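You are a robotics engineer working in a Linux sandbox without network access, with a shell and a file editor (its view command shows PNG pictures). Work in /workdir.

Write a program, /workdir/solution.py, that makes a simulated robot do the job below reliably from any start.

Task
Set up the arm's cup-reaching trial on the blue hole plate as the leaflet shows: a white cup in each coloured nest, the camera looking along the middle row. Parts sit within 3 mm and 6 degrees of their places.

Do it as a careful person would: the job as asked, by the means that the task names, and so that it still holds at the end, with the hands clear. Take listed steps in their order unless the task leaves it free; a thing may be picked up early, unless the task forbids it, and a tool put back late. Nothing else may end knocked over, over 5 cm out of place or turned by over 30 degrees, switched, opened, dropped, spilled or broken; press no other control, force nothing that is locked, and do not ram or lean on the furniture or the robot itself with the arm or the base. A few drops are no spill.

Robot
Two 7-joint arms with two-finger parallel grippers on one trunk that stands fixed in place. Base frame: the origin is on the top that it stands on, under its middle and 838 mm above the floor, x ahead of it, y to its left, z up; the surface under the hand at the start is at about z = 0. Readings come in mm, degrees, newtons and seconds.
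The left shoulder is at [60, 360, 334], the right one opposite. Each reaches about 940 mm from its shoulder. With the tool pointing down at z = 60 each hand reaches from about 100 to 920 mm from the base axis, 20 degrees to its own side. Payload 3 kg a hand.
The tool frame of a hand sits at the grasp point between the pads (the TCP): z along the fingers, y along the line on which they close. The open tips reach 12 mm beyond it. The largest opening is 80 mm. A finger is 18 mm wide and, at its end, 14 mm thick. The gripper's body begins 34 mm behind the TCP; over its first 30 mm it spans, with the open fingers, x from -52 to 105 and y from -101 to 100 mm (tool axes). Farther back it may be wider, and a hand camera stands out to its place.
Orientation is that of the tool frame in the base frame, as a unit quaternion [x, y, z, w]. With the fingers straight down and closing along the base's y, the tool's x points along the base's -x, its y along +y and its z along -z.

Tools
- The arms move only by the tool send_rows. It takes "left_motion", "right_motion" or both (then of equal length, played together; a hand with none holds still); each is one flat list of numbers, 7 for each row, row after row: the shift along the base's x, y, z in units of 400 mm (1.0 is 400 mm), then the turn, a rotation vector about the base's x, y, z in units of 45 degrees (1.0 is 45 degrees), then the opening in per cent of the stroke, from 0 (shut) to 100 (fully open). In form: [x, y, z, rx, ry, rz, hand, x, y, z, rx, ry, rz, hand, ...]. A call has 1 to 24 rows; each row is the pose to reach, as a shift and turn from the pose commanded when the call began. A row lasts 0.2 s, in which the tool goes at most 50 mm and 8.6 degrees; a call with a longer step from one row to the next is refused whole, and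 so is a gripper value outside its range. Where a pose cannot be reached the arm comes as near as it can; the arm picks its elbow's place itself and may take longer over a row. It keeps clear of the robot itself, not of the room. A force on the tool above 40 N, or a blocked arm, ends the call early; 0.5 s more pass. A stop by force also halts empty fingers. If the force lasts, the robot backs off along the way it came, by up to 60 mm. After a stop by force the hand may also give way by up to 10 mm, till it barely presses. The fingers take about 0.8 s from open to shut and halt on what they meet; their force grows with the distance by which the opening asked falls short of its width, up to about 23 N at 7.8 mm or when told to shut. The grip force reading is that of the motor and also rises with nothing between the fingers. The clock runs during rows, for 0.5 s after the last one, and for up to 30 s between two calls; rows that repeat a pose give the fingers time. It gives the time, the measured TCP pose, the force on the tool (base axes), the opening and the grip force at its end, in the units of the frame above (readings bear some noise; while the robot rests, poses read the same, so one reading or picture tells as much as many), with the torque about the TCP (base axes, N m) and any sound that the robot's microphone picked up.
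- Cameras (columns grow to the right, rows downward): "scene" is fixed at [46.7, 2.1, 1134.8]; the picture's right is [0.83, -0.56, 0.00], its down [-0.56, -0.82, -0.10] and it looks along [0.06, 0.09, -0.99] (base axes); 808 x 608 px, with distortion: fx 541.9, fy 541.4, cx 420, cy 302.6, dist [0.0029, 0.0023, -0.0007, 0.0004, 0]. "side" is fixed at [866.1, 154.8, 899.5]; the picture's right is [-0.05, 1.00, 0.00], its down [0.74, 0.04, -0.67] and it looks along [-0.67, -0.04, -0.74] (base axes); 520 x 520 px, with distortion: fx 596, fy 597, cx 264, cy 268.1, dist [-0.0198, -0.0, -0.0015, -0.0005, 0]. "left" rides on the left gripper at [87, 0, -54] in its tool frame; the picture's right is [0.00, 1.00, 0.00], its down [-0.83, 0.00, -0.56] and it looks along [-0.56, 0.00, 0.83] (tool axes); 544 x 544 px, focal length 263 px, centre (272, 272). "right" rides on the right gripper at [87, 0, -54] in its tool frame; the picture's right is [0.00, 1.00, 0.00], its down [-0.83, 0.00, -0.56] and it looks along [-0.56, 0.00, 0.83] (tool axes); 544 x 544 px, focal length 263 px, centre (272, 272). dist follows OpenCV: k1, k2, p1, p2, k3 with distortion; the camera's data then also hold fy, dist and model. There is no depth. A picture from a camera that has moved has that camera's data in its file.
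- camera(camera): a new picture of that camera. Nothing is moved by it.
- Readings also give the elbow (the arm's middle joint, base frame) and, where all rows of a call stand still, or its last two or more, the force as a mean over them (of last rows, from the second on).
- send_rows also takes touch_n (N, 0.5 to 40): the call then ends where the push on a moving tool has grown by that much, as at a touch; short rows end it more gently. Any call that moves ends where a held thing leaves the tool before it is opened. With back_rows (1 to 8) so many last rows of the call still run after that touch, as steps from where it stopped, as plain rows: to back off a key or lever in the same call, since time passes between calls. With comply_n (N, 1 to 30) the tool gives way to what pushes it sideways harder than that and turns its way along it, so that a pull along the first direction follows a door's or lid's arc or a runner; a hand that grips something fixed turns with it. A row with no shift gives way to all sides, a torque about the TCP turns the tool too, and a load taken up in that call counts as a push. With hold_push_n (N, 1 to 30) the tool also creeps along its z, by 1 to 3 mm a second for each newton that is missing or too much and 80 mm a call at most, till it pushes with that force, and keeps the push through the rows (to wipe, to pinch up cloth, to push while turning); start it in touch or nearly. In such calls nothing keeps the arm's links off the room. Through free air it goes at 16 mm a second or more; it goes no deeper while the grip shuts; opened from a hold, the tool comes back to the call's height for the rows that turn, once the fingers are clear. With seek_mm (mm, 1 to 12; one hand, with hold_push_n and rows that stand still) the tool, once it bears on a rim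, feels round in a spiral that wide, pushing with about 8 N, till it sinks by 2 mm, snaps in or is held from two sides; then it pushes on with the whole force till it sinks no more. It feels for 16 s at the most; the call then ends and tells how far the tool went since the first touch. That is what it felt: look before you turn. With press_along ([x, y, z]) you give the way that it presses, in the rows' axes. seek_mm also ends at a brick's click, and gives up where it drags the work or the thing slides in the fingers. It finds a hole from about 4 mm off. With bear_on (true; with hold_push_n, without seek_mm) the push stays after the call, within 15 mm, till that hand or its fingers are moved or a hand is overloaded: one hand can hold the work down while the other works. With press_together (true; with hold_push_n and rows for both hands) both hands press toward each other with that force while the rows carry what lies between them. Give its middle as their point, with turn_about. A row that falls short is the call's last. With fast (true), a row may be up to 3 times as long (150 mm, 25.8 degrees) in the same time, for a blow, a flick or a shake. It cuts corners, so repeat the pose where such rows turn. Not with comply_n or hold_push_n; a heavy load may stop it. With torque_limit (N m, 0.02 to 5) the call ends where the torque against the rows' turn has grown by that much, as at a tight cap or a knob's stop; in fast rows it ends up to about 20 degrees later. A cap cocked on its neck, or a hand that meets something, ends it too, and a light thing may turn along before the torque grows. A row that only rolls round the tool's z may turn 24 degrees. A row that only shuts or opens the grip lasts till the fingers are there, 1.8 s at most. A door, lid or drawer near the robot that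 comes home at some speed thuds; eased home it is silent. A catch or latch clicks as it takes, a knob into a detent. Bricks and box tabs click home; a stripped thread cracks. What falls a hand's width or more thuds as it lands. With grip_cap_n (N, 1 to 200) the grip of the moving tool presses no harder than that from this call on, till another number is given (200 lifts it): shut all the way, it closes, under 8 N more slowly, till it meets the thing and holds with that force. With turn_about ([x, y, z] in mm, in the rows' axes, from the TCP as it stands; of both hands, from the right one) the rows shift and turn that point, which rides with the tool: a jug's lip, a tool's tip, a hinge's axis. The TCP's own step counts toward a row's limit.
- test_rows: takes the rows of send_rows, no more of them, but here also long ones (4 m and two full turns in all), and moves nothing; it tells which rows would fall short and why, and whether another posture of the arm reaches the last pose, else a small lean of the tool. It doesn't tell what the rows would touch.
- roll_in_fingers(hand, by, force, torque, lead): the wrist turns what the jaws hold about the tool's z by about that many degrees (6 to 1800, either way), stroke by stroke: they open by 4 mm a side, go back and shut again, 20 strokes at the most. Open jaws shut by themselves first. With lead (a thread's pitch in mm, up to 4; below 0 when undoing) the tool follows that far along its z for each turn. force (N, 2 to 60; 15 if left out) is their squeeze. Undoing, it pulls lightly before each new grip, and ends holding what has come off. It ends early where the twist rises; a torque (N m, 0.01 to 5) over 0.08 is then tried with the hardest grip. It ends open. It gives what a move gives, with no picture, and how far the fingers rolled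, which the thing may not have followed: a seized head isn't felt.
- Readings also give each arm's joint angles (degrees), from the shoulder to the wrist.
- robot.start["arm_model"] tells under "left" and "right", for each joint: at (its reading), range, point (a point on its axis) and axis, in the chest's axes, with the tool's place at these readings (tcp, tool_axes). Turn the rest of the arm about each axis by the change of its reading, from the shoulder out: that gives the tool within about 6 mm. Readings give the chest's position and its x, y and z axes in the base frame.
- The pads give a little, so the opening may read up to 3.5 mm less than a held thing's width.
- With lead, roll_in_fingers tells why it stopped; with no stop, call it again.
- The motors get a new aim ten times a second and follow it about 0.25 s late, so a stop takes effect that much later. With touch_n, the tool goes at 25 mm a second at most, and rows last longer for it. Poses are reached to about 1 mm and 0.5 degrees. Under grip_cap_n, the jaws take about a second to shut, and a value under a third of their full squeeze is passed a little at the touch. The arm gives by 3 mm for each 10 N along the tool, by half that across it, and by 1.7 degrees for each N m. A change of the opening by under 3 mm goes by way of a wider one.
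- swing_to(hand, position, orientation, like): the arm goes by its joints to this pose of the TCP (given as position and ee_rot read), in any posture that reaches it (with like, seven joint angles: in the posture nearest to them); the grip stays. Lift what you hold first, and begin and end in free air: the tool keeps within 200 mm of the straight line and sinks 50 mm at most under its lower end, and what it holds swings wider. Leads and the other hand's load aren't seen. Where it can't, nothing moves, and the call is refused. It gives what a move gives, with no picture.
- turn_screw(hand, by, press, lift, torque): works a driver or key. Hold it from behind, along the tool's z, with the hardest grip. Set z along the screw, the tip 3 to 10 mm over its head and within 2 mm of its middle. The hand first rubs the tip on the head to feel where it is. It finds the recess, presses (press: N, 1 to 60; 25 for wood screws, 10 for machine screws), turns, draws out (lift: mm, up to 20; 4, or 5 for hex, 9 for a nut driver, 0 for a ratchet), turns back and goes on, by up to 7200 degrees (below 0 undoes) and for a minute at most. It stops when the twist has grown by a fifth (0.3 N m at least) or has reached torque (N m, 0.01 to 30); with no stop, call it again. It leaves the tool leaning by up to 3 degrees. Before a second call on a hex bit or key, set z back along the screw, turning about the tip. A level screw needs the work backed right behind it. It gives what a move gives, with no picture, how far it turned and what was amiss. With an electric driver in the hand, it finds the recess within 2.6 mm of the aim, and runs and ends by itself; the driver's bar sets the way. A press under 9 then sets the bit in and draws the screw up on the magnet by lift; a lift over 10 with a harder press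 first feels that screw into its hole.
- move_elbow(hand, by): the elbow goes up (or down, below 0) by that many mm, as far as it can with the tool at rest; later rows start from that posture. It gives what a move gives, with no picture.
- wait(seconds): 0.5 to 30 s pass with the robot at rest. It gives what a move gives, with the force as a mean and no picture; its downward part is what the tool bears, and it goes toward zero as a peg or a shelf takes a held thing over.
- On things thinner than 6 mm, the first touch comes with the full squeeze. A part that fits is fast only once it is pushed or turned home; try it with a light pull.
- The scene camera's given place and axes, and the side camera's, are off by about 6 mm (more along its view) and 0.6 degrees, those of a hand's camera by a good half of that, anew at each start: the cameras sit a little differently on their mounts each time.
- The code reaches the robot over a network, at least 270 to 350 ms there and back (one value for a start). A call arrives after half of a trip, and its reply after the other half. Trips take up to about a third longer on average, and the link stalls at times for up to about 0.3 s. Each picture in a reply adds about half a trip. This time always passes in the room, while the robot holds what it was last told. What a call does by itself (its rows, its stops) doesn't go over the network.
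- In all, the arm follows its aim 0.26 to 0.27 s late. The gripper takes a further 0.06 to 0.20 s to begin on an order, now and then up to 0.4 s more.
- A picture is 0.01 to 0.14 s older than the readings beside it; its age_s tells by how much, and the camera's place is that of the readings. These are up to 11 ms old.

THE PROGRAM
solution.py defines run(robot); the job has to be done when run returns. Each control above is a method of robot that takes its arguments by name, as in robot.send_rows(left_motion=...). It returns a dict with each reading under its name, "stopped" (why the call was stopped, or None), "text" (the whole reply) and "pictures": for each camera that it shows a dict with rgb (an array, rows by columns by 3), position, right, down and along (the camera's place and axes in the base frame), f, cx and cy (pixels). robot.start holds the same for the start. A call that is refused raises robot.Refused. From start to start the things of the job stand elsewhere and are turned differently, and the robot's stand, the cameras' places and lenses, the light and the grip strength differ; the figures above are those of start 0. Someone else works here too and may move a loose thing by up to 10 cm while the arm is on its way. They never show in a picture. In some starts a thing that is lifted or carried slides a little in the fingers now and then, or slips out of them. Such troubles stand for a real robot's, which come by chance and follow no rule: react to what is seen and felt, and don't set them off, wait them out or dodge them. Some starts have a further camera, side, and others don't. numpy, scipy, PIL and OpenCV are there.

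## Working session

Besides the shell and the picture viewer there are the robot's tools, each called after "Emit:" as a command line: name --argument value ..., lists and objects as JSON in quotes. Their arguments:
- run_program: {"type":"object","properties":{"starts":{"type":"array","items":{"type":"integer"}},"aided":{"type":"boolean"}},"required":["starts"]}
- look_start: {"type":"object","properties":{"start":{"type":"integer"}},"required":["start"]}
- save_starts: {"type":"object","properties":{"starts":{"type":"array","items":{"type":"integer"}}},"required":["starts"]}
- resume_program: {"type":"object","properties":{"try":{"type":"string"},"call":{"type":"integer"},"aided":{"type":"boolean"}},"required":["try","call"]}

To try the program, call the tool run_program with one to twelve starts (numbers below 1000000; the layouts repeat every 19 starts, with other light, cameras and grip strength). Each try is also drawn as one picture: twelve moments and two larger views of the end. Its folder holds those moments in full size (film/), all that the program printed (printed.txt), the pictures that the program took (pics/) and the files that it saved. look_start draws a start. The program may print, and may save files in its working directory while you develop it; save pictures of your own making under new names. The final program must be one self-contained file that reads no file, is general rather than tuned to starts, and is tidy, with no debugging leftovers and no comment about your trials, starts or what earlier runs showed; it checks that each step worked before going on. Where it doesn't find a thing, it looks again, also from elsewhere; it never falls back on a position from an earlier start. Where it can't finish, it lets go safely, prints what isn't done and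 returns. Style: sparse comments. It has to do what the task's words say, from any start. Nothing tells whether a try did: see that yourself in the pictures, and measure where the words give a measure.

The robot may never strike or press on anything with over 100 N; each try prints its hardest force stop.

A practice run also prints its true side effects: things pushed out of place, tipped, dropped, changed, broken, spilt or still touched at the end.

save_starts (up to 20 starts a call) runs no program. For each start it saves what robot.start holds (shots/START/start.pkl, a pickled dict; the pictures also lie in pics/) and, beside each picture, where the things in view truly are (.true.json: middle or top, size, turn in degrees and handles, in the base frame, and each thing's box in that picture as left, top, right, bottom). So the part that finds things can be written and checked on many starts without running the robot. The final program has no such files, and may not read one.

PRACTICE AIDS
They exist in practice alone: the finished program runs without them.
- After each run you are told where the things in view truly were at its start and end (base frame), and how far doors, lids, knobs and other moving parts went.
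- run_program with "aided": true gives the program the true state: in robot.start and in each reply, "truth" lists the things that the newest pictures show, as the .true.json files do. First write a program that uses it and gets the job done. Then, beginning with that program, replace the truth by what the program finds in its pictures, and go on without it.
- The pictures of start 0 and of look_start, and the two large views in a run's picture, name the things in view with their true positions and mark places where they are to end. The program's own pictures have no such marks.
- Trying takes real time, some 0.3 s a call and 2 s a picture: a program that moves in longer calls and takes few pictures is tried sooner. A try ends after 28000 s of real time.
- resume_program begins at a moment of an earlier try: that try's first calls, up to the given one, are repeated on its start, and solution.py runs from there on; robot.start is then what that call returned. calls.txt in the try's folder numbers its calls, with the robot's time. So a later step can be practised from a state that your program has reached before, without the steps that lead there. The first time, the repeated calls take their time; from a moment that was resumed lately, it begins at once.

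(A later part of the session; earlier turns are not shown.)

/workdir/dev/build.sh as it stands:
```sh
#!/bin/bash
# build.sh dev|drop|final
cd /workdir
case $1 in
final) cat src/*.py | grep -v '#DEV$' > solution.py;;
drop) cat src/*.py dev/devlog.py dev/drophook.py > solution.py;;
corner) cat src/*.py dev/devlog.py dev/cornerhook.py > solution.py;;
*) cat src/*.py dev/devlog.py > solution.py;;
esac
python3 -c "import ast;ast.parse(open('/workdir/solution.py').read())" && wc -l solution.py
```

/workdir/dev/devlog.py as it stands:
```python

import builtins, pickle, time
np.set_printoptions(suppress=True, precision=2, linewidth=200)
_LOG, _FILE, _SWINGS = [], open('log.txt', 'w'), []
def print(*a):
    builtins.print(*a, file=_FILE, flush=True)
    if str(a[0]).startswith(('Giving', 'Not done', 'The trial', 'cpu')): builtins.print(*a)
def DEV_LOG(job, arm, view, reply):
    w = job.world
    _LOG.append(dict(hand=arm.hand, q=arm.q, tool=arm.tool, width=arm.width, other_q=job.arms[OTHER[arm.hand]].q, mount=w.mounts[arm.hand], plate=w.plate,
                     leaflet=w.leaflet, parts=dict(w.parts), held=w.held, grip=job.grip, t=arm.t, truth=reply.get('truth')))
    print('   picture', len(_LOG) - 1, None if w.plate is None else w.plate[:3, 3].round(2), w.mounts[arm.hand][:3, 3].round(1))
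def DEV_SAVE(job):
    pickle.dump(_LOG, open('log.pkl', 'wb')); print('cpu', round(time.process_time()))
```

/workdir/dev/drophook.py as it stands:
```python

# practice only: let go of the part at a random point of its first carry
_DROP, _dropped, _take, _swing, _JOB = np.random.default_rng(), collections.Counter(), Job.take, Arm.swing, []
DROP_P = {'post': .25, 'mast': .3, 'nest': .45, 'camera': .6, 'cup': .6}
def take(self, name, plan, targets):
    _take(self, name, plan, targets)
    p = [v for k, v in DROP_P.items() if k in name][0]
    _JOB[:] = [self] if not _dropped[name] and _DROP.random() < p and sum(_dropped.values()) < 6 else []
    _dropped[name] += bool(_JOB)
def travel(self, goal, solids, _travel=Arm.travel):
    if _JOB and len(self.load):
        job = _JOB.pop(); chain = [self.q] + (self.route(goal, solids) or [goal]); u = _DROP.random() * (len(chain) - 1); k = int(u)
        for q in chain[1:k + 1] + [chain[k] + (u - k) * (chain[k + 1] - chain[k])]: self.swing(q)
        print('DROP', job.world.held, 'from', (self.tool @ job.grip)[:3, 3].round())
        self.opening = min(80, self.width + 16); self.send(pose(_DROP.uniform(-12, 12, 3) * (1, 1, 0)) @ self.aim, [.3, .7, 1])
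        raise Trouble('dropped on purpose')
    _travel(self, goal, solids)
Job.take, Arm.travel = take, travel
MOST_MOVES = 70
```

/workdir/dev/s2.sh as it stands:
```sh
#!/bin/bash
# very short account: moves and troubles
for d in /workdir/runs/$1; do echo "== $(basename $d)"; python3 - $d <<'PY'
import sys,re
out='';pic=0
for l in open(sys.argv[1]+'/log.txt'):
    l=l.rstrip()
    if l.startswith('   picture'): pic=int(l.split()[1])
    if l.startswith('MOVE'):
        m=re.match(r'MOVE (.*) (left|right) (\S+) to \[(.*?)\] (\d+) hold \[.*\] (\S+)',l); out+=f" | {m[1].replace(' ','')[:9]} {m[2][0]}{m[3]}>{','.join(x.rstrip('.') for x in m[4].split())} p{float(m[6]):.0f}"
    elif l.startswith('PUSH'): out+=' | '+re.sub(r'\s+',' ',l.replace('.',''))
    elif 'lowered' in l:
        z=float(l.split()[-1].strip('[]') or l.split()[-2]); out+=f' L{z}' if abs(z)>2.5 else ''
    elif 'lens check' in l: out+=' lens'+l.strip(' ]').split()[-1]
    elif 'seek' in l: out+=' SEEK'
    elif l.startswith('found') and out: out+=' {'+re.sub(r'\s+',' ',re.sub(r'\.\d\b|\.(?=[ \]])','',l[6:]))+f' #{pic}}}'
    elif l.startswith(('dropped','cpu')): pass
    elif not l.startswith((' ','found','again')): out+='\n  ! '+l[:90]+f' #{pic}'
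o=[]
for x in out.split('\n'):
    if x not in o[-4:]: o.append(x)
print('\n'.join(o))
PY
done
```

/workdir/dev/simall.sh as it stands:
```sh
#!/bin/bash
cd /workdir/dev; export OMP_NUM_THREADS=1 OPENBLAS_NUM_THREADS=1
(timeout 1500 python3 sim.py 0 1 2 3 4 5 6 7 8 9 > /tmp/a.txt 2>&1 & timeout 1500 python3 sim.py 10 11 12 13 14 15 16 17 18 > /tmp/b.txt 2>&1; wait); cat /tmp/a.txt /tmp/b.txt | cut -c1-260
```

```bash
cut -c1-230 /tmp/w_all.txt
```

```text
51 short post 90 [259. 3. 31.] 13 ok 56s cpu 7 sp:l3.4*90 sp:r6.8 []
52 short post 90 [303. -63. 31.] 14 ok 58s cpu 7 sp:l4.0*90 sp:r7.1 []
50 short post 90 [137. 128. 13.] 12 ok 74s cpu 31 c2:r2.0*0 sp:r3.6*90 sp:r7.1 []
54 short post 90 [127. 25. 13.] 16 ok 49s cpu 17 sp:r11.5*90 sp:r6.8 []
53 short post 90 [-12. 186. 13.] 15 STUCK I find no way to grasp the short post 25s cpu 56 c2:r2.4*0 []
56 short post 90 [ 459. -326. 13.] 18 ok 48s cpu 7 sp:r3.0*90 sp:l6.6 []
55 short post 90 [ 8. -119. 13.] 17 ok 67s cpu 32 PUSH-sp:l[ 54. -31.]z38l30 PUSH-sp:l[ 26. -26.]z24l15 sp:r7.9 []
57 short post 90 [431. 35. 13.] 0 ok 48s cpu 6 sp:l3.1*90 sp:l6.4 []
59 short post 90 [367. 271. 13.] 2 ok 56s cpu 9 sp:l5.6*90 sp:r7.7 []
60 short post 90 [192. 70. 31.] 3 ok 57s cpu 30 sp:r3.6*90 sp:l10.7 []
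58 short post 90 [183. 314. 13.] 1 STUCK I find no way to grasp the short post 69s cpu 81 yn:r3.4*0 cc:r1.9*0 c3:r1.1*0 []
62 short post 90 [437. 351. 13.] 5 ok 29s cpu 3 sp:r7.5 []
63 short post 90 [350. 404. 13.] 6 ok 57s cpu 8 sp:l4.4*90 sp:r7.1 []
64 short post 90 [ 546. -323. 13.] 7 ok 53s cpu 7 sp:r10.6*90 sp:r7.6 []
65 short post 90 [277. -39. 31.] 8 ok 46s cpu 25 sp:r5.3*90 sp:r6.7 []
61 short post 90 [266. 409. 13.] MOCK: rows out of reach left [-73. -47. 108. 172. 84. 53. 114.] 4 ok 94s cpu 112 PUSH-sp:l[-24. -89.]z34l15 PUSH-sp:r[ 18. -32.]z24l15 sp:r2.7*90 sp:l9.1 ['no clear way for the left arm', 'no clear
67 mast 90 [ 253. -288. 13.] 10 ok 51s cpu 17 mm:l3.9*90 mm:l5.0 []
68 mast 90 [258. 68. 31.] 11 ok 29s cpu 8 mm:l6.5 []
69 mast 90 [ 298. -298. 13.] 12 ok 52s cpu 17 mm:l3.7*90 mm:l5.0 []
70 mast 90 [283. 21. 31.] 13 ok 28s cpu 5 mm:l6.6 []
71 mast 90 [148. 32. 13.] 14 ok 29s cpu 7 mm:l6.0 []
66 mast 90 [ 74. -187. 13.] 9 ok 71s cpu 58 PUSH-mm:l[37. 0.]z35l15 mm:l7.7*90 mm:r6.3 []
72 mast 90 [ 532. -385. 13.] 15 ok 28s cpu 8 mm:r6.7 []
73 mast 90 [536. 188. 13.] 16 ok 44s cpu 19 mm:l4.8*90 mm:l4.7 []
74 mast 90 [ 150. -106. 13.] 17 ok 46s cpu 12 mm:l3.2*90 mm:l4.5 []
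75 mast 90 [ 121. -217. 13.] 18 ok 52s cpu 21 mm:r9.1*90 mm:l6.9 []
77 mast 90 [ 66. -102. 13.] 1 ok 30s cpu 16 mm:l8.4 []
78 mast 90 [ 591. -298. 13.] 2 ok 32s cpu 8 mm:l5.7 []
79 mast 90 [-52. 107. 13.] 3 ok 122s cpu 42 cc:r3.9*0 PUSH-mm:l[92. 0.]z24l15 mm:r5.6*90 mm:r7.4 []
76 mast 90 [ 32. -94. 13.] 0 ok 106s cpu 97 gn:r4.1*0 PUSH-mm:l[36. 10.]z38l30 PUSH-mm:l[-26. -26.]z23l30 mm:l5.8*90 mm:l5.2 ['no clear way for the right arm', 'no clear way for the right arm', 'no clear way for the right arm']
80 mast 90 [ 466. -374. 13.] 4 ok 35s cpu 9 mm:r7.1 []
81 mast 90 [274. 12. 31.] 5 ok 27s cpu 14 mm:r6.9 []
82 red nest 34 [250. 361. 15.] 6 ok 28s cpu 5 rn:r6.2 []
84 red nest 34 [464. 330. 15.] 8 ok 25s cpu 4 rn:l6.1 []
85 red nest 34 [561. 245. 15.] 9 ok 27s cpu 4 rn:l4.8 []
86 red nest 34 [ 386. -250. 15.] 10 ok 30s cpu 13 rn:l4.1 []
83 red nest 34 [ 189. -354. 15.] 7 STUCK I find no way to grasp the red nest 0s cpu 34 []
87 red nest 34 [ 463. -149. 15.] 11 ok 26s cpu 5 rn:r3.3 []
88 red nest 34 [ 418. -292. 15.] 12 ok 25s cpu 6 rn:l2.6 []
89 red nest 34 [336. 331. 15.] 13 ok 26s cpu 7 rn:r2.7 []
90 red nest 34 [ 439. -290. 15.] 14 ok 25s cpu 7 rn:r2.9 []
92 red nest 34 [ 376. -329. 15.] 16 ok 26s cpu 4 rn:l2.6 []
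93 red nest 34 [ 418. -345. 14.] 17 ok 29s cpu 9 rn:l3.0 []
91 red nest 34 [168. 338. 15.] 15 STUCK I find no way to grasp the red nest 26s cpu 68 c3:r3.2*0 []
95 green nest 180 [337. 390. 15.] 0 ok 54s cpu 41 gn:r10.1*90 gn:r4.2 []
96 green nest 180 [460. 198. 15.] 1 ok 58s cpu 22 gn:r11.2*90 gn:r5.1 []
94 green nest 180 [138. 291. 15.] 18 STUCK I find no way to grasp the green nest 62s cpu 89 c2:r2.7*0 c3:l19.0*0 []
97 green nest 180 [425. -44. 15.] 2 ok 77s cpu 198 gn:l2.6*180 gn:r16.1*90 gn:r4.4 []
99 green nest 180 [314. 63. 32.] 4 ok 61s cpu 15 gn:r20.1*90 gn:r5.3 []
98 green nest 180 [502. 292. 15.] 3 ok 130s cpu 218 c2:r1.6*0 gn:l3.5*180 gn:r18.7*90 gn:r8.2 []
100 green nest 180 [549. 250. 15.] 5 ok 58s cpu 32 gn:r9.1*90 gn:r4.3 []
102 green nest 180 [86. 79. 15.] 7 ok 56s cpu 34 gn:r6.8*90 gn:r4.3 []
101 green nest 180 [174. 348. 15.] 6 STUCK I find no way to grasp the green nest 26s cpu 75 c2:r2.7*0 []
104 green nest 180 [ 229. -152. 15.] 9 ok 58s cpu 35 gn:r13.4*90 gn:r4.3 []
105 green nest 180 [400. 403. 15.] 10 ok 57s cpu 32 gn:r7.9*90 gn:r4.5 []
106 green nest 180 [ 629. -357. 15.] 11 ok 55s cpu 15 gn:r32.0*90 gn:r4.4 []
107 green nest 180 [ 305. -329. 15.] 12 ok 54s cpu 33 gn:r8.6*90 gn:r4.3 []
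108 green nest 180 [271. 104. 32.] 13 ok 57s cpu 27 gn:r13.3*90 gn:r4.7 []
109 green nest 180 [340. 283. 15.] 14 ok 56s cpu 16 gn:r8.8*90 gn:r5.5 []
```

```bash
cut -c1-230 /tmp/w_all.txt | tail -13; cd /workdir/dev; ./simall.sh
```

```text
103 green nest 180 [443. -39. 15.] 8 ok 113s cpu 302 cc:l2.6*93 gn:r2.7*180 gn:l7.0*90 gn:r7.8 []
111 tall post 90 [ 143. -232. 13.] 16 ok 109s cpu 59 rn:l2.4*0 sp:l1.7*0 PUSH-tp:l[110. -64.]z34l15 tp:r9.6*90 tp:r5.8 []
110 tall post 90 [ 23. 120. 13.] 15 ok 142s cpu 66 PUSH-tp:l[36. 10.]z38l30 c2:r2.9*0 cc:l5.1*93 PUSH-tp:r[ 26. -26.]z24l15 tp:r3.0*90 tp:r5.7 []
113 tall post 90 [ 26. -219. 13.] 18 ok 31s cpu 6 tp:r8.3 []
114 tall post 90 [ 461. -226. 13.] 0 ok 46s cpu 12 tp:r3.1*90 tp:r5.6 []
115 tall post 90 [443. 94. 13.] 1 ok 27s cpu 5 tp:r6.3 []
116 tall post 90 [315. 89. 31.] 2 ok 31s cpu 6 tp:r8.7 []
117 tall post 90 [ 319. -131. 13.] 3 ok 47s cpu 9 tp:r4.7*90 tp:r5.2 []
112 tall post 90 [187. 187. 13.] 17 ok 86s cpu 49 c3:r2.8*0 c2:r2.2*0 PUSH-tp:r[ 10. -36.]z34l15 tp:r5.7 []
119 tall post 90 [ 481. -371. 13.] 5 ok 24s cpu 5 tp:r7.7 []
120 tall post 90 [ 544. -344. 13.] 6 ok 26s cpu 5 tp:r6.7 []
118 tall post 90 [594. 361. 13.] 4 ok 41s cpu 14 PUSH-tp:l[-36. -10.]z24l15 tp:l6.2 []
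121 tall post 90 [ 398. -152. 13.] 7 ok 47s cpu 11 tp:r3.2*90 tp:r6.0 []
0 ok 338s cpu 49 tp:l3.2 mp:l2.3*90 mp:l6.4 sp:l1.5 mm:l1.2 rn:r3.4 yn:r3.7 gn:r3.2 cc:r2.6 cc:r1.0 c2:r1.0 c3:r1.1 c1:l1.8 []
1 ok 294s cpu 50 tp:l1.5 mp:l0.9 sp:l1.8 mm:l1.3 rn:l2.3 yn:l3.3 gn:l2.5 cc:r3.1 c3:r1.1 c2:r1.4 c1:r1.6 []
2 ok 284s cpu 48 tp:l0.9 mp:l0.4 sp:l2.2 mm:l1.2 rn:r2.5 yn:r2.7 gn:r2.3 cc:r1.3 c3:r2.4 c2:r1.4 c1:r1.7 []
3 ok 335s cpu 62 tp:l1.7 mp:r4.5 sp:l5.2 mm:l2.5 yn:l6.1 rn:r2.9 gn:l3.3 cc:r4.1 c2:r1.5 c3:l3.0 c1:l1.3 []
4 ok 291s cpu 45 tp:l6.6 mp:l0.9 sp:l1.2 mm:l1.2 rn:l2.7 yn:l2.0 gn:l4.1 cc:l1.7 c2:l1.5 c3:l1.6 c1:l1.8 []
5 ok 306s cpu 33 tp:l1.9 mp:l0.9 sp:l1.4 mm:l1.2 rn:r5.2 yn:r1.6 gn:l2.5 cc:l3.0 c2:l1.2 c3:r2.8 c1:r1.7 []
6 ok 295s cpu 34 tp:r2.0 mp:l4.2 sp:l1.2 mm:l1.2 rn:l2.6 yn:l1.8 gn:r3.4 cc:r2.1 c3:r1.2 c1:r1.5 c2:r1.3 []
7 ok 320s cpu 45 tp:l1.0 mp:l1.1 sp:l1.4 mm:l1.2 rn:l2.0 yn:l1.6 gn:l2.4 cc:l5.0 cc:l1.7 c3:r3.3 c2:r1.7 c1:r1.6 []
8 ok 305s cpu 29 tp:l1.1 mp:l0.6 sp:l1.9 mm:l1.2 rn:r5.3 yn:l2.2 gn:l2.4 cc:l5.6 cc:l2.1 c3:l1.3 c1:l0.7 c2:l1.2 []
9 ok 292s cpu 31 tp:l0.9 mp:l0.4 sp:l1.7 mm:l1.2 rn:l1.4 yn:r5.3 gn:r3.0 cc:r3.3 c2:r0.8 c1:r1.5 c3:r1.9 []
10 ok 343s cpu 63 tp:l1.7*90 tp:l6.1 mp:l1.5 sp:l2.9*90 sp:r7.1 mm:r1.4 rn:r2.9 yn:r1.5 gn:r2.3 cc:l2.7 c2:l1.3 c1:l1.5 c3:r3.1 []
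11 ok 314s cpu 63 tp:l0.8 mp:l1.0 sp:l1.2 mm:l1.2 rn:l1.4 yn:l3.1 gn:r2.8 cc:r6.2 cc:r0.8 c2:r1.2 c3:r1.8 c1:r1.7 []
12 ok 298s cpu 42 tp:l0.9 mp:r5.2 sp:l2.7 mm:l1.3 rn:l1.4 yn:r3.2 gn:r3.0 cc:r2.4 c2:r0.9 c1:r1.5 c3:r1.5 []
13 ok 337s cpu 54 tp:l2.9*90 tp:l6.1 mp:l1.0 sp:l2.8 mm:l1.0 rn:r4.4 yn:r1.6 gn:l2.3 cc:l2.2 c3:r4.1 c1:r1.5 c2:r2.2 []
14 ok 296s cpu 40 tp:l1.4 mp:l0.4 sp:l1.1 mm:l1.2 rn:l1.4 yn:r3.0 gn:l2.3 cc:r3.2 c3:l4.6 c2:l1.4 c1:l1.8 []
15 ok 323s cpu 41 tp:l0.9 mp:l4.4 sp:l1.6 mm:l1.3 rn:l1.4 yn:l2.7 gn:r2.5 cc:l7.5 cc:r1.8 c1:r1.2 c2:r1.1 c3:r2.1 []
16 ok 355s cpu 75 tp:l1.8*90 tp:l5.8 mp:l1.0 sp:l1.6 mm:l1.2 rn:l1.5 yn:l2.4 gn:l1.6 cc:r10.9*93 cc:r5.7 cc:r1.6 c2:r1.3 c1:r1.4 c3:r3.4 []
17 ok 285s cpu 31 tp:l1.0 mp:l0.8 sp:l1.6 mm:l1.2 rn:l1.5 yn:l2.0 gn:l1.8 cc:l7.5 c2:r2.2 c3:r1.9 c1:r1.6 []
18 ok 287s cpu 29 tp:l1.1 mp:l3.3 sp:l1.7 mm:l1.4 rn:l2.3 yn:r2.9 gn:r1.4 cc:r1.9 c2:r2.2 c1:l1.8 c3:l4.6 []
```

```bash
cd /workdir; dev/build.sh dev
```

```text
1891 solution.py
```

Emit:
run_program --starts '[267,271,272,284,269,277]' --aided true

```text
start 267: the program ran to its end; ended at 824 s after 349 calls; force stops 0; side effects: none; picture: runs/030_start267/film.png
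truly, at the start (base frame, mm): short post middle [401.0, -158.0, 22.0], turned 83.0 degrees; red cup nest middle [140.0, 75.0, 15.0], turned -58.0 degrees; white trial cup middle [280.0, 196.0, 25.0], turned -151.0 degrees; medium post middle [262.0, -280.0, 35.0], turned 173.0 degrees; yellow cup nest middle [265.0, 367.0, 15.0], turned -54.0 degrees; white trial cup middle [392.0, 320.0, 25.0], turned -119.0 degrees; tall post middle [507.0, -301.0, 47.0], turned 118.0 degrees; green cup nest middle [105.0, -54.0, 15.0], turned -116.0 degrees; white trial cup middle [478.0, 322.0, 25.0], turned 95.0 degrees; camera mast middle [415.0, -215.0, 69.0], turned -90.0 degrees; white trial camera middle [172.0, 169.0, 39.0], turned -168.0 degrees; leaflet middle [600.0, -18.0, 133.0], turned -85.0 degrees; cell camera head middle [877.0, 431.0, 123.0], turned to 0.0 degrees (shut -90.0, open 90.0); camera lead middle [802.0, 521.0, 19.0]; cell camera lens middle [898.0, 406.0, 132.0], turned to -0.1 degrees (shut -15.0, open 60.0); cell camera middle [876.0, 452.0, 87.0], turned -90.0 degrees
truly, at the end (base frame, mm): short post middle [255.0, -45.0, 26.0], turned 98.0 degrees; red cup nest middle [255.0, -46.0, 49.0], turned -103.0 degrees; white trial cup middle [255.0, -44.0, 79.0], turned -81.0 degrees; medium post middle [365.0, 10.0, 39.0], turned -172.0 degrees; yellow cup nest middle [365.0, 10.0, 74.0], turned -100.0 degrees; white trial cup middle [366.0, 10.0, 104.0], turned -135.0 degrees; tall post middle [365.0, -100.0, 51.0], turned 133.0 degrees; green cup nest middle [365.0, -100.0, 99.0], turned -103.0 degrees; white trial cup middle [365.0, -100.0, 129.0], turned 65.0 degrees; camera mast middle [310.0, 120.0, 69.0], turned -75.0 degrees; white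 trial camera middle [310.0, 117.0, 158.0], turned 1.0 degrees
truly, parts that move: cell camera head turns from -90 (shut) to 90 (open) degrees: 0 at the start, 0 to 0 on the way, 0 at the end; cell camera lens turns from -15 (shut) to 60 (open) degrees: -0.1 at the start, -0.1 to -0.1 on the way, -0.1 at the end; tester lid clamp turns from 0 (shut) to 90 (open) degrees: 90 at the start, 90 to 90 on the way, 90 at the end; tester lid turns from 0 (shut) to 100 (open) degrees: -0 at the start, -0 to -0 on the way, -0 at the end; sprung pin bed slides from 0 (shut) to 1 (open) mm: -0 at the start, -0 to -0 on the way, -0 at the end
The trial is set up.
cpu 212

start 271: the program ran to its end; ended at 536 s after 239 calls; force stops 0; side effects: none; picture: runs/030_start271/film.png
truly, at the start (base frame, mm): short post middle [255.0, 10.0, 26.0], turned 10.0 degrees; red cup nest middle [330.0, 171.0, 14.0], turned -96.0 degrees; white trial cup middle [260.0, 323.0, 25.0], turned 41.0 degrees; medium post middle [182.0, 16.0, 35.0], turned -115.0 degrees; yellow cup nest middle [97.0, 101.0, 15.0], turned -55.0 degrees; white trial cup middle [518.0, 320.0, 25.0], turned 73.0 degrees; tall post middle [101.0, 33.0, 47.0], turned -18.0 degrees; green cup nest middle [139.0, -77.0, 15.0], turned 66.0 degrees; white trial cup middle [436.0, 196.0, 25.0], turned -28.0 degrees; camera mast middle [415.0, -215.0, 69.0], turned -90.0 degrees; white trial camera middle [418.0, -113.0, 39.0], turned 42.0 degrees; leaflet middle [594.0, -31.0, 133.0], turned -93.0 degrees
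truly, at the end (base frame, mm): short post middle [255.0, -45.0, 26.0], turned -50.0 degrees; red cup nest middle [255.0, -45.0, 49.0], turned -10.0 degrees; white trial cup middle [366.0, 10.0, 104.0], turned -19.0 degrees; medium post middle [365.0, 10.0, 39.0], turned -100.0 degrees; yellow cup nest middle [366.0, 10.0, 74.0], turned -131.0 degrees; white trial cup middle [365.0, -100.0, 129.0], turned 73.0 degrees; tall post middle [365.0, -100.0, 51.0], turned -33.0 degrees; green cup nest middle [365.0, -100.0, 99.0], turned -64.0 degrees; white trial cup middle [255.0, -45.0, 79.0], turned -13.0 degrees; camera mast middle [310.0, 120.0, 69.0], turned -75.0 degrees; white trial camera middle [310.0, 117.0, 158.0], turned 1.0 degrees
truly, parts that move: tester lid clamp turns from 0 (shut) to 90 (open) degrees: 90 at the start, 90 to 90 on the way, 90 at the end; tester lid turns from 0 (shut) to 100 (open) degrees: -0 at the start, -0 to -0 on the way, -0 at the end; sprung pin bed slides from 0 (shut) to 1 (open) mm: -0 at the start, -0 to -0 on the way, -0 at the end; cell camera head turns from -90 (shut) to 90 (open) degrees: 0 at the start, 0 to 0 on the way, 0 at the end; cell camera lens turns from -15 (shut) to 60 (open) degrees: -0.1 at the start, -0.1 to -0.1 on the way, -0.1 at the end
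The trial is set up.
cpu 110

start 272: the program ran to its end; ended at 487 s after 215 calls; force stops 0; side effects: none; picture: runs/030_start272/film.png
truly, at the start (base frame, mm): short post middle [119.0, -136.0, 22.0], turned -47.0 degrees; red cup nest middle [124.0, -16.0, 15.0], turned 160.0 degrees; white trial cup middle [97.0, 185.0, 25.0], turned -5.0 degrees; medium post middle [23.0, -127.0, 35.0], turned -89.0 degrees; yellow cup nest middle [424.0, 10.0, 15.0], turned 104.0 degrees; white trial cup middle [340.0, 335.0, 25.0], turned 1.0 degrees; tall post middle [99.0, 67.0, 47.0], turned -85.0 degrees; green cup nest middle [317.0, 189.0, 15.0], turned -75.0 degrees; white trial cup middle [429.0, 324.0, 25.0], turned -40.0 degrees; camera mast middle [415.0, -215.0, 69.0], turned -90.0 degrees; white trial camera middle [412.0, 235.0, 43.0], turned -90.0 degrees; leaflet middle [624.0, 1.0, 133.0], turned -89.0 degrees; camera lead middle [802.0, 521.0, 19.0]
truly, at the end (base frame, mm): short post middle [255.0, -45.0, 26.0], turned -47.0 degrees; red cup nest middle [255.0, -45.0, 49.0], turned 130.0 degrees; white trial cup middle [256.0, -44.0, 79.0], turned -20.0 degrees; medium post middle [365.0, 10.0, 39.0], turned -58.0 degrees; yellow cup nest middle [365.0, 10.0, 74.0], turned 60.0 degrees; white trial cup middle [366.0, -101.0, 129.0], turned -29.0 degrees; tall post middle [365.0, -100.0, 51.0], turned -130.0 degrees; green cup nest middle [366.0, -100.0, 99.0], turned -146.0 degrees; white trial cup middle [365.0, 11.0, 104.0], turned -55.0 degrees; camera mast middle [310.0, 120.0, 69.0], turned -75.0 degrees; white trial camera middle [310.0, 117.0, 158.0], turned 1.0 degrees
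truly, parts that move: tester lid clamp turns from 0 (shut) to 90 (open) degrees: 90 at the start, 90 to 90 on the way, 90 at the end; tester lid turns from 0 (shut) to 100 (open) degrees: -0 at the start, -0 to -0 on the way, -0 at the end; sprung pin bed slides from 0 (shut) to 1 (open) mm: -0 at the start, -0 to -0 on the way, -0 at the end
The trial is set up.
cpu 91

start 284: the program ran to its end; ended at 481 s after 212 calls; force stops 0; side effects: none; picture: runs/030_start284/film.png
truly, at the start (base frame, mm): short post middle [165.0, -211.0, 22.0], turned -98.0 degrees; red cup nest middle [412.0, 96.0, 14.0], turned -88.0 degrees; white trial cup middle [127.0, 202.0, 25.0], turned 77.0 degrees; medium post middle [100.0, 16.0, 35.0], turned 178.0 degrees; yellow cup nest middle [207.0, 185.0, 14.0], turned -90.0 degrees; white trial cup middle [177.0, 421.0, 25.0], turned -18.0 degrees; tall post middle [414.0, -114.0, 47.0], turned -66.0 degrees; green cup nest middle [429.0, 197.0, 15.0], turned 74.0 degrees; white trial cup middle [463.0, 445.0, 25.0], turned 72.0 degrees; camera mast middle [415.0, -165.0, 69.0], turned -90.0 degrees; white trial camera middle [299.0, 360.0, 39.0], turned -96.0 degrees; leaflet middle [616.0, -18.0, 133.0], turned -99.0 degrees; cell camera head middle [877.0, 481.0, 123.0], turned to 0.0 degrees (shut -90.0, open 90.0); camera lead middle [802.0, 571.0, 19.0]
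truly, at the end (base frame, mm): red cup nest middle [255.0, 4.0, 49.0], turned 26.0 degrees; white trial cup middle [255.0, 4.0, 79.0], turned 17.0 degrees; medium post middle [365.0, 60.0, 39.0], turned -167.0 degrees; yellow cup nest middle [365.0, 60.0, 74.0], turned -64.0 degrees; white trial cup middle [365.0, -50.0, 129.0], turned -123.0 degrees; tall post middle [365.0, -50.0, 51.0], turned -111.0 degrees; green cup nest middle [365.0, -50.0, 99.0], turned 44.0 degrees; white trial cup middle [365.0, 59.0, 104.0], turned 72.0 degrees; camera mast middle [310.0, 170.0, 69.0], turned -165.0 degrees; white trial camera middle [310.0, 167.0, 158.0], turned 0.0 degrees
truly, parts that move: cell camera head turns from -90 (shut) to 90 (open) degrees: 0 at the start, 0 to 0 on the way, 0 at the end; tester lid clamp turns from 0 (shut) to 90 (open) degrees: 90 at the start, 90 to 90 on the way, 90 at the end; tester lid turns from 0 (shut) to 100 (open) degrees: -0 at the start, -0 to -0 on the way, -0 at the end; flash button slides from 0 (shut) to 4 (open) mm: -0 at the start, -0 to -0 on the way, -0 at the end
The trial is set up.
cpu 87

start 269: the program ran to its end; ended at 540 s after 215 calls; force stops 0; side effects: none; picture: runs/030_start269/film.png
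truly, at the start (base frame, mm): short post middle [210.0, -310.0, 22.0], turned 83.0 degrees; red cup nest middle [297.0, 191.0, 15.0], turned 117.0 degrees; white trial cup middle [377.0, 353.0, 25.0], turned 75.0 degrees; medium post middle [38.0, 80.0, 35.0], turned -67.0 degrees; yellow cup nest middle [110.0, -52.0, 14.0], turned -174.0 degrees; white trial cup middle [406.0, 242.0, 25.0], turned -164.0 degrees; tall post middle [85.0, -127.0, 47.0], turned 16.0 degrees; green cup nest middle [323.0, 54.0, 14.0], turned 92.0 degrees; white trial cup middle [250.0, 346.0, 25.0], turned -132.0 degrees; camera mast middle [315.0, -215.0, 69.0], turned -90.0 degrees; white trial camera middle [52.0, 157.0, 39.0], turned 178.0 degrees; leaflet middle [473.0, -102.0, 133.0], turned -91.0 degrees; cell camera head middle [777.0, 431.0, 123.0], turned to 0.0 degrees (shut -90.0, open 90.0); cell camera lens middle [798.0, 406.0, 132.0], turned to -0.1 degrees (shut -15.0, open 60.0); camera lead middle [702.0, 521.0, 19.0]; cell camera middle [776.0, 451.0, 87.0], turned -90.0 degrees
truly, at the end (base frame, mm): short post middle [155.0, -45.0, 26.0], turned 74.0 degrees; red cup nest middle [155.0, -45.0, 49.0], turned 58.0 degrees; white trial cup middle [265.0, -100.0, 129.0], turned -165.0 degrees; medium post middle [265.0, 10.0, 39.0], turned -97.0 degrees; yellow cup nest middle [265.0, 10.0, 74.0], turned 146.0 degrees; white trial cup middle [156.0, -44.0, 79.0], turned -164.0 degrees; tall post middle [265.0, -100.0, 51.0], turned 45.0 degrees; green cup nest middle [265.0, -100.0, 99.0], turned -34.0 degrees; white trial cup middle [265.0, 10.0, 104.0], turned -102.0 degrees; camera mast middle [210.0, 120.0, 69.0], turned -120.0 degrees; white trial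 camera middle [210.0, 117.0, 158.0], turned -1.0 degrees
truly, parts that move: cell camera head turns from -90 (shut) to 90 (open) degrees: 0 at the start, 0 to 0 on the way, 0 at the end; cell camera lens turns from -15 (shut) to 60 (open) degrees: -0.1 at the start, -0.1 to -0.1 on the way, -0.1 at the end; tester lid clamp turns from 0 (shut) to 90 (open) degrees: 90 at the start, 90 to 90 on the way, 90 at the end; tester lid turns from 0 (shut) to 100 (open) degrees: -0 at the start, -0 to -0 on the way, -0 at the end
The trial is set up.
cpu 104

start 277: the program ran to its end; ended at 533 s after 228 calls; force stops 0; side effects: none; picture: runs/030_start277/film.png
truly, at the start (base frame, mm): short post middle [448.0, -104.0, 22.0], turned 76.0 degrees; red cup nest middle [427.0, 127.0, 15.0], turned -61.0 degrees; white trial cup middle [243.0, 306.0, 25.0], turned -5.0 degrees; medium post middle [277.0, -285.0, 35.0], turned 46.0 degrees; yellow cup nest middle [339.0, 177.0, 14.0], turned 73.0 degrees; white trial cup middle [348.0, 285.0, 25.0], turned -36.0 degrees; tall post middle [176.0, -71.0, 47.0], turned -14.0 degrees; green cup nest middle [108.0, 79.0, 15.0], turned 90.0 degrees; white trial cup middle [475.0, 331.0, 25.0], turned -113.0 degrees; camera mast middle [415.0, -215.0, 69.0], turned -90.0 degrees; white trial camera middle [179.0, 128.0, 21.0], turned -86.0 degrees; leaflet middle [605.0, -8.0, 133.0], turned -86.0 degrees; cell camera head middle [877.0, 431.0, 123.0], turned to 0.0 degrees (shut -90.0, open 90.0); cell camera lens middle [898.0, 406.0, 132.0], turned to -0.1 degrees (shut -15.0, open 60.0); camera lead middle [802.0, 521.0, 19.0]; cell camera middle [876.0, 452.0, 87.0], turned -90.0 degrees
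truly, at the end (base frame, mm): short post middle [255.0, -45.0, 26.0], turned 121.0 degrees; red cup nest middle [255.0, -45.0, 49.0], turned -91.0 degrees; white trial cup middle [365.0, 10.0, 104.0], turned -95.0 degrees; medium post middle [365.0, 10.0, 39.0], turned 61.0 degrees; yellow cup nest middle [365.0, 10.0, 74.0], turned 94.0 degrees; white trial cup middle [255.0, -45.0, 79.0], turned -36.0 degrees; tall post middle [365.0, -100.0, 51.0], turned 46.0 degrees; green cup nest middle [365.0, -100.0, 99.0], turned 75.0 degrees; white trial cup middle [364.0, -100.0, 129.0], turned -142.0 degrees; camera mast middle [310.0, 120.0, 69.0], turned -75.0 degrees; white trial camera middle [310.0, 117.0, 158.0], turned 1.0 degrees
truly, parts that move: cell camera head turns from -90 (shut) to 90 (open) degrees: 0 at the start, 0 to 0 on the way, 0 at the end; cell camera lens turns from -15 (shut) to 60 (open) degrees: -0.1 at the start, -0.1 to -0.1 on the way, -0.1 at the end; tester lid clamp turns from 0 (shut) to 90 (open) degrees: 90 at the start, 90 to 90 on the way, 90 at the end; tester lid turns from 0 (shut) to 100 (open) degrees: -0 at the start, -0 to -0 on the way, -0 at the end; sprung pin bed slides from 0 (shut) to 1 (open) mm: -0 at the start, -0 to -0 on the way, -0 at the end
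The trial is set up.
cpu 107
```

```bash
cd /workdir; ls; cat dev/build.sh; cd dev; ./s2.sh '030*' 2>&1 | tail -120
```

```text
data
dev
pics
runs
shots
solution.py
src
start0
#!/bin/bash
# build.sh dev|drop|final
cd /workdir
case $1 in
final) cat src/*.py | grep -v '#DEV$' > solution.py;;
drop) cat src/*.py dev/devlog.py dev/drophook.py > solution.py;;
corner) cat src/*.py dev/devlog.py dev/cornerhook.py > solution.py;;
*) cat src/*.py dev/devlog.py > solution.py;;
esac
python3 -c "import ast;ast.parse(open('/workdir/solution.py').read())" && wc -l solution.py
== 030_start267
 | tallpost l1.5>365,-100,4 p10 | mediumpos l0.9>365,10,4 p10 | shortpost l1.9>255,-46,4 p10 | mast l1.3>309,120,4 p0 | rednest l2.3>254,-45,34 p10 | yellownes l3.3>365,10,59 p30 | greennest l2.4>365,-100,84 p30 | camera r3.1>309,120,119 p0
  ! not where expected: camera #30 {camera 0.56 [ 87 199 22] 93 #39} | PUSH camera right [ 32 183 23] [60 16 0] 150 | cup1 r2.3>130,-155,0 p10
  ! the cup 1 did not come up #50 {cup 1 0 [265 195 25 ] 0 #59} | PUSH camera right [156 250 42] [-18 -32 0] 150 | camera r7.8>309,120,119 p60 lens-12.5 | camera r0.9>309,120,119 p0 lens1.51 | cup1 r1.2>255,-45,54 p0 | cup2 r1.4>365,10,79 p0 | cup3 r1.5>365,-100,104 p10
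  ! The trial is set up. #95
== 030_start269
 | tallpost l1.7>265,-100,4 p0 | mediumpos r4.5>265,10,4 p10 | shortpost l5.2>155,-45,4 p10 SEEK | mast l2.4>211,120,4 p20 | yellownes l7.6>265,10,59 p60 | rednest r2.9>155,-45,34 p10 | greennest r2.7>265,-100,84 p30 | camera r3.5>210,120,119 p20 lens-1.02 | cup2 r1.5>155,-45,54 p10 | cup3 r2.3>265,10,79 p30 | cup1 r1.6>265,-100,104 p10
  ! The trial is set up. #51
== 030_start271
 | tallpost l1.9>365,-100,4 p10 | mediumpos l0.9>365,10,4 p0 | shortpost l1.4>255,-45,4 p0 | mast l1.2>310,120,4 p0 | rednest r4.9>255,-45,34 p30 | yellownes r1.5>365,10,59 p10 | greennest l2.4>365,-100,84 p10
  ! the fingers did not close on the green nest as they should #27 {green nest 0.67 [189 -23 14] 34 #36} | greennest r4.2>365,-100,84 p40 | camera l3.1>310,120,119 p20 lens0. | cup2 l1.2>255,-45,54 p0 | cup1 r2.8>365,10,79 p10 | cup3 r1.7>365,-100,104 p10
  ! The trial is set up. #61
== 030_start272
 | tallpost r2.0>365,-100,4 p10 | mediumpos l4.4>365,10,4 p10 SEEK | shortpost l1.2>255,-45,4 p0 | mast l1.2>310,120,4 p0 | rednest l2.8>255,-45,34 p20 | yellownes l1.8>365,10,59 p10 | greennest r3.2>365,-100,84 p10 | camera r2.2>310,120,119 p0 lens1.5 | cup3 r1.2>255,-45,54 p10 | cup1 r1.5>365,10,79 p0 | cup2 r1.3>365,-100,104 p0
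  ! The trial is set up. #51
== 030_start277
 | tallpost l0.8>365,-100,4 p0 | mediumpos l0.9>365,10,4 p10 | shortpost l1.2>255,-45,4 p0 | mast l1.2>310,120,4 p0 | rednest l1.4>255,-45,34 p0 | yellownes l3.0>365,10,59 p30 | greennest r2.7>365,-100,84 p20 | camera r5.5>310,120,119 p60 lens-140. | camera l2.7>310,120,119 p10 lens1.5 | cup2 r2.0>255,-45,54 p0 | cup3 r1.9>365,10,79 p10 | cup1 r1.7>365,-100,104 p10
  ! The trial is set up. #55
== 030_start284
 | tallpost l1.1>364,-50,4 p10 | mediumpos l3.3>365,60,4 p30 | shortpost l1.7>255,5,4 p10 | mast l1.4>310,170,4 p10 | rednest l2.4>255,5,34 p30 | yellownes r2.9>365,60,59 p30 | greennest r1.4>365,-50,84 p10 | camera r1.8>310,170,119 p10 lens2.48 | cup2 r2.1>255,5,54 p10 | cup1 l1.8>365,60,79 p10 | cup3 l4.6>365,-50,104 p60
  ! The trial is set up. #51
```

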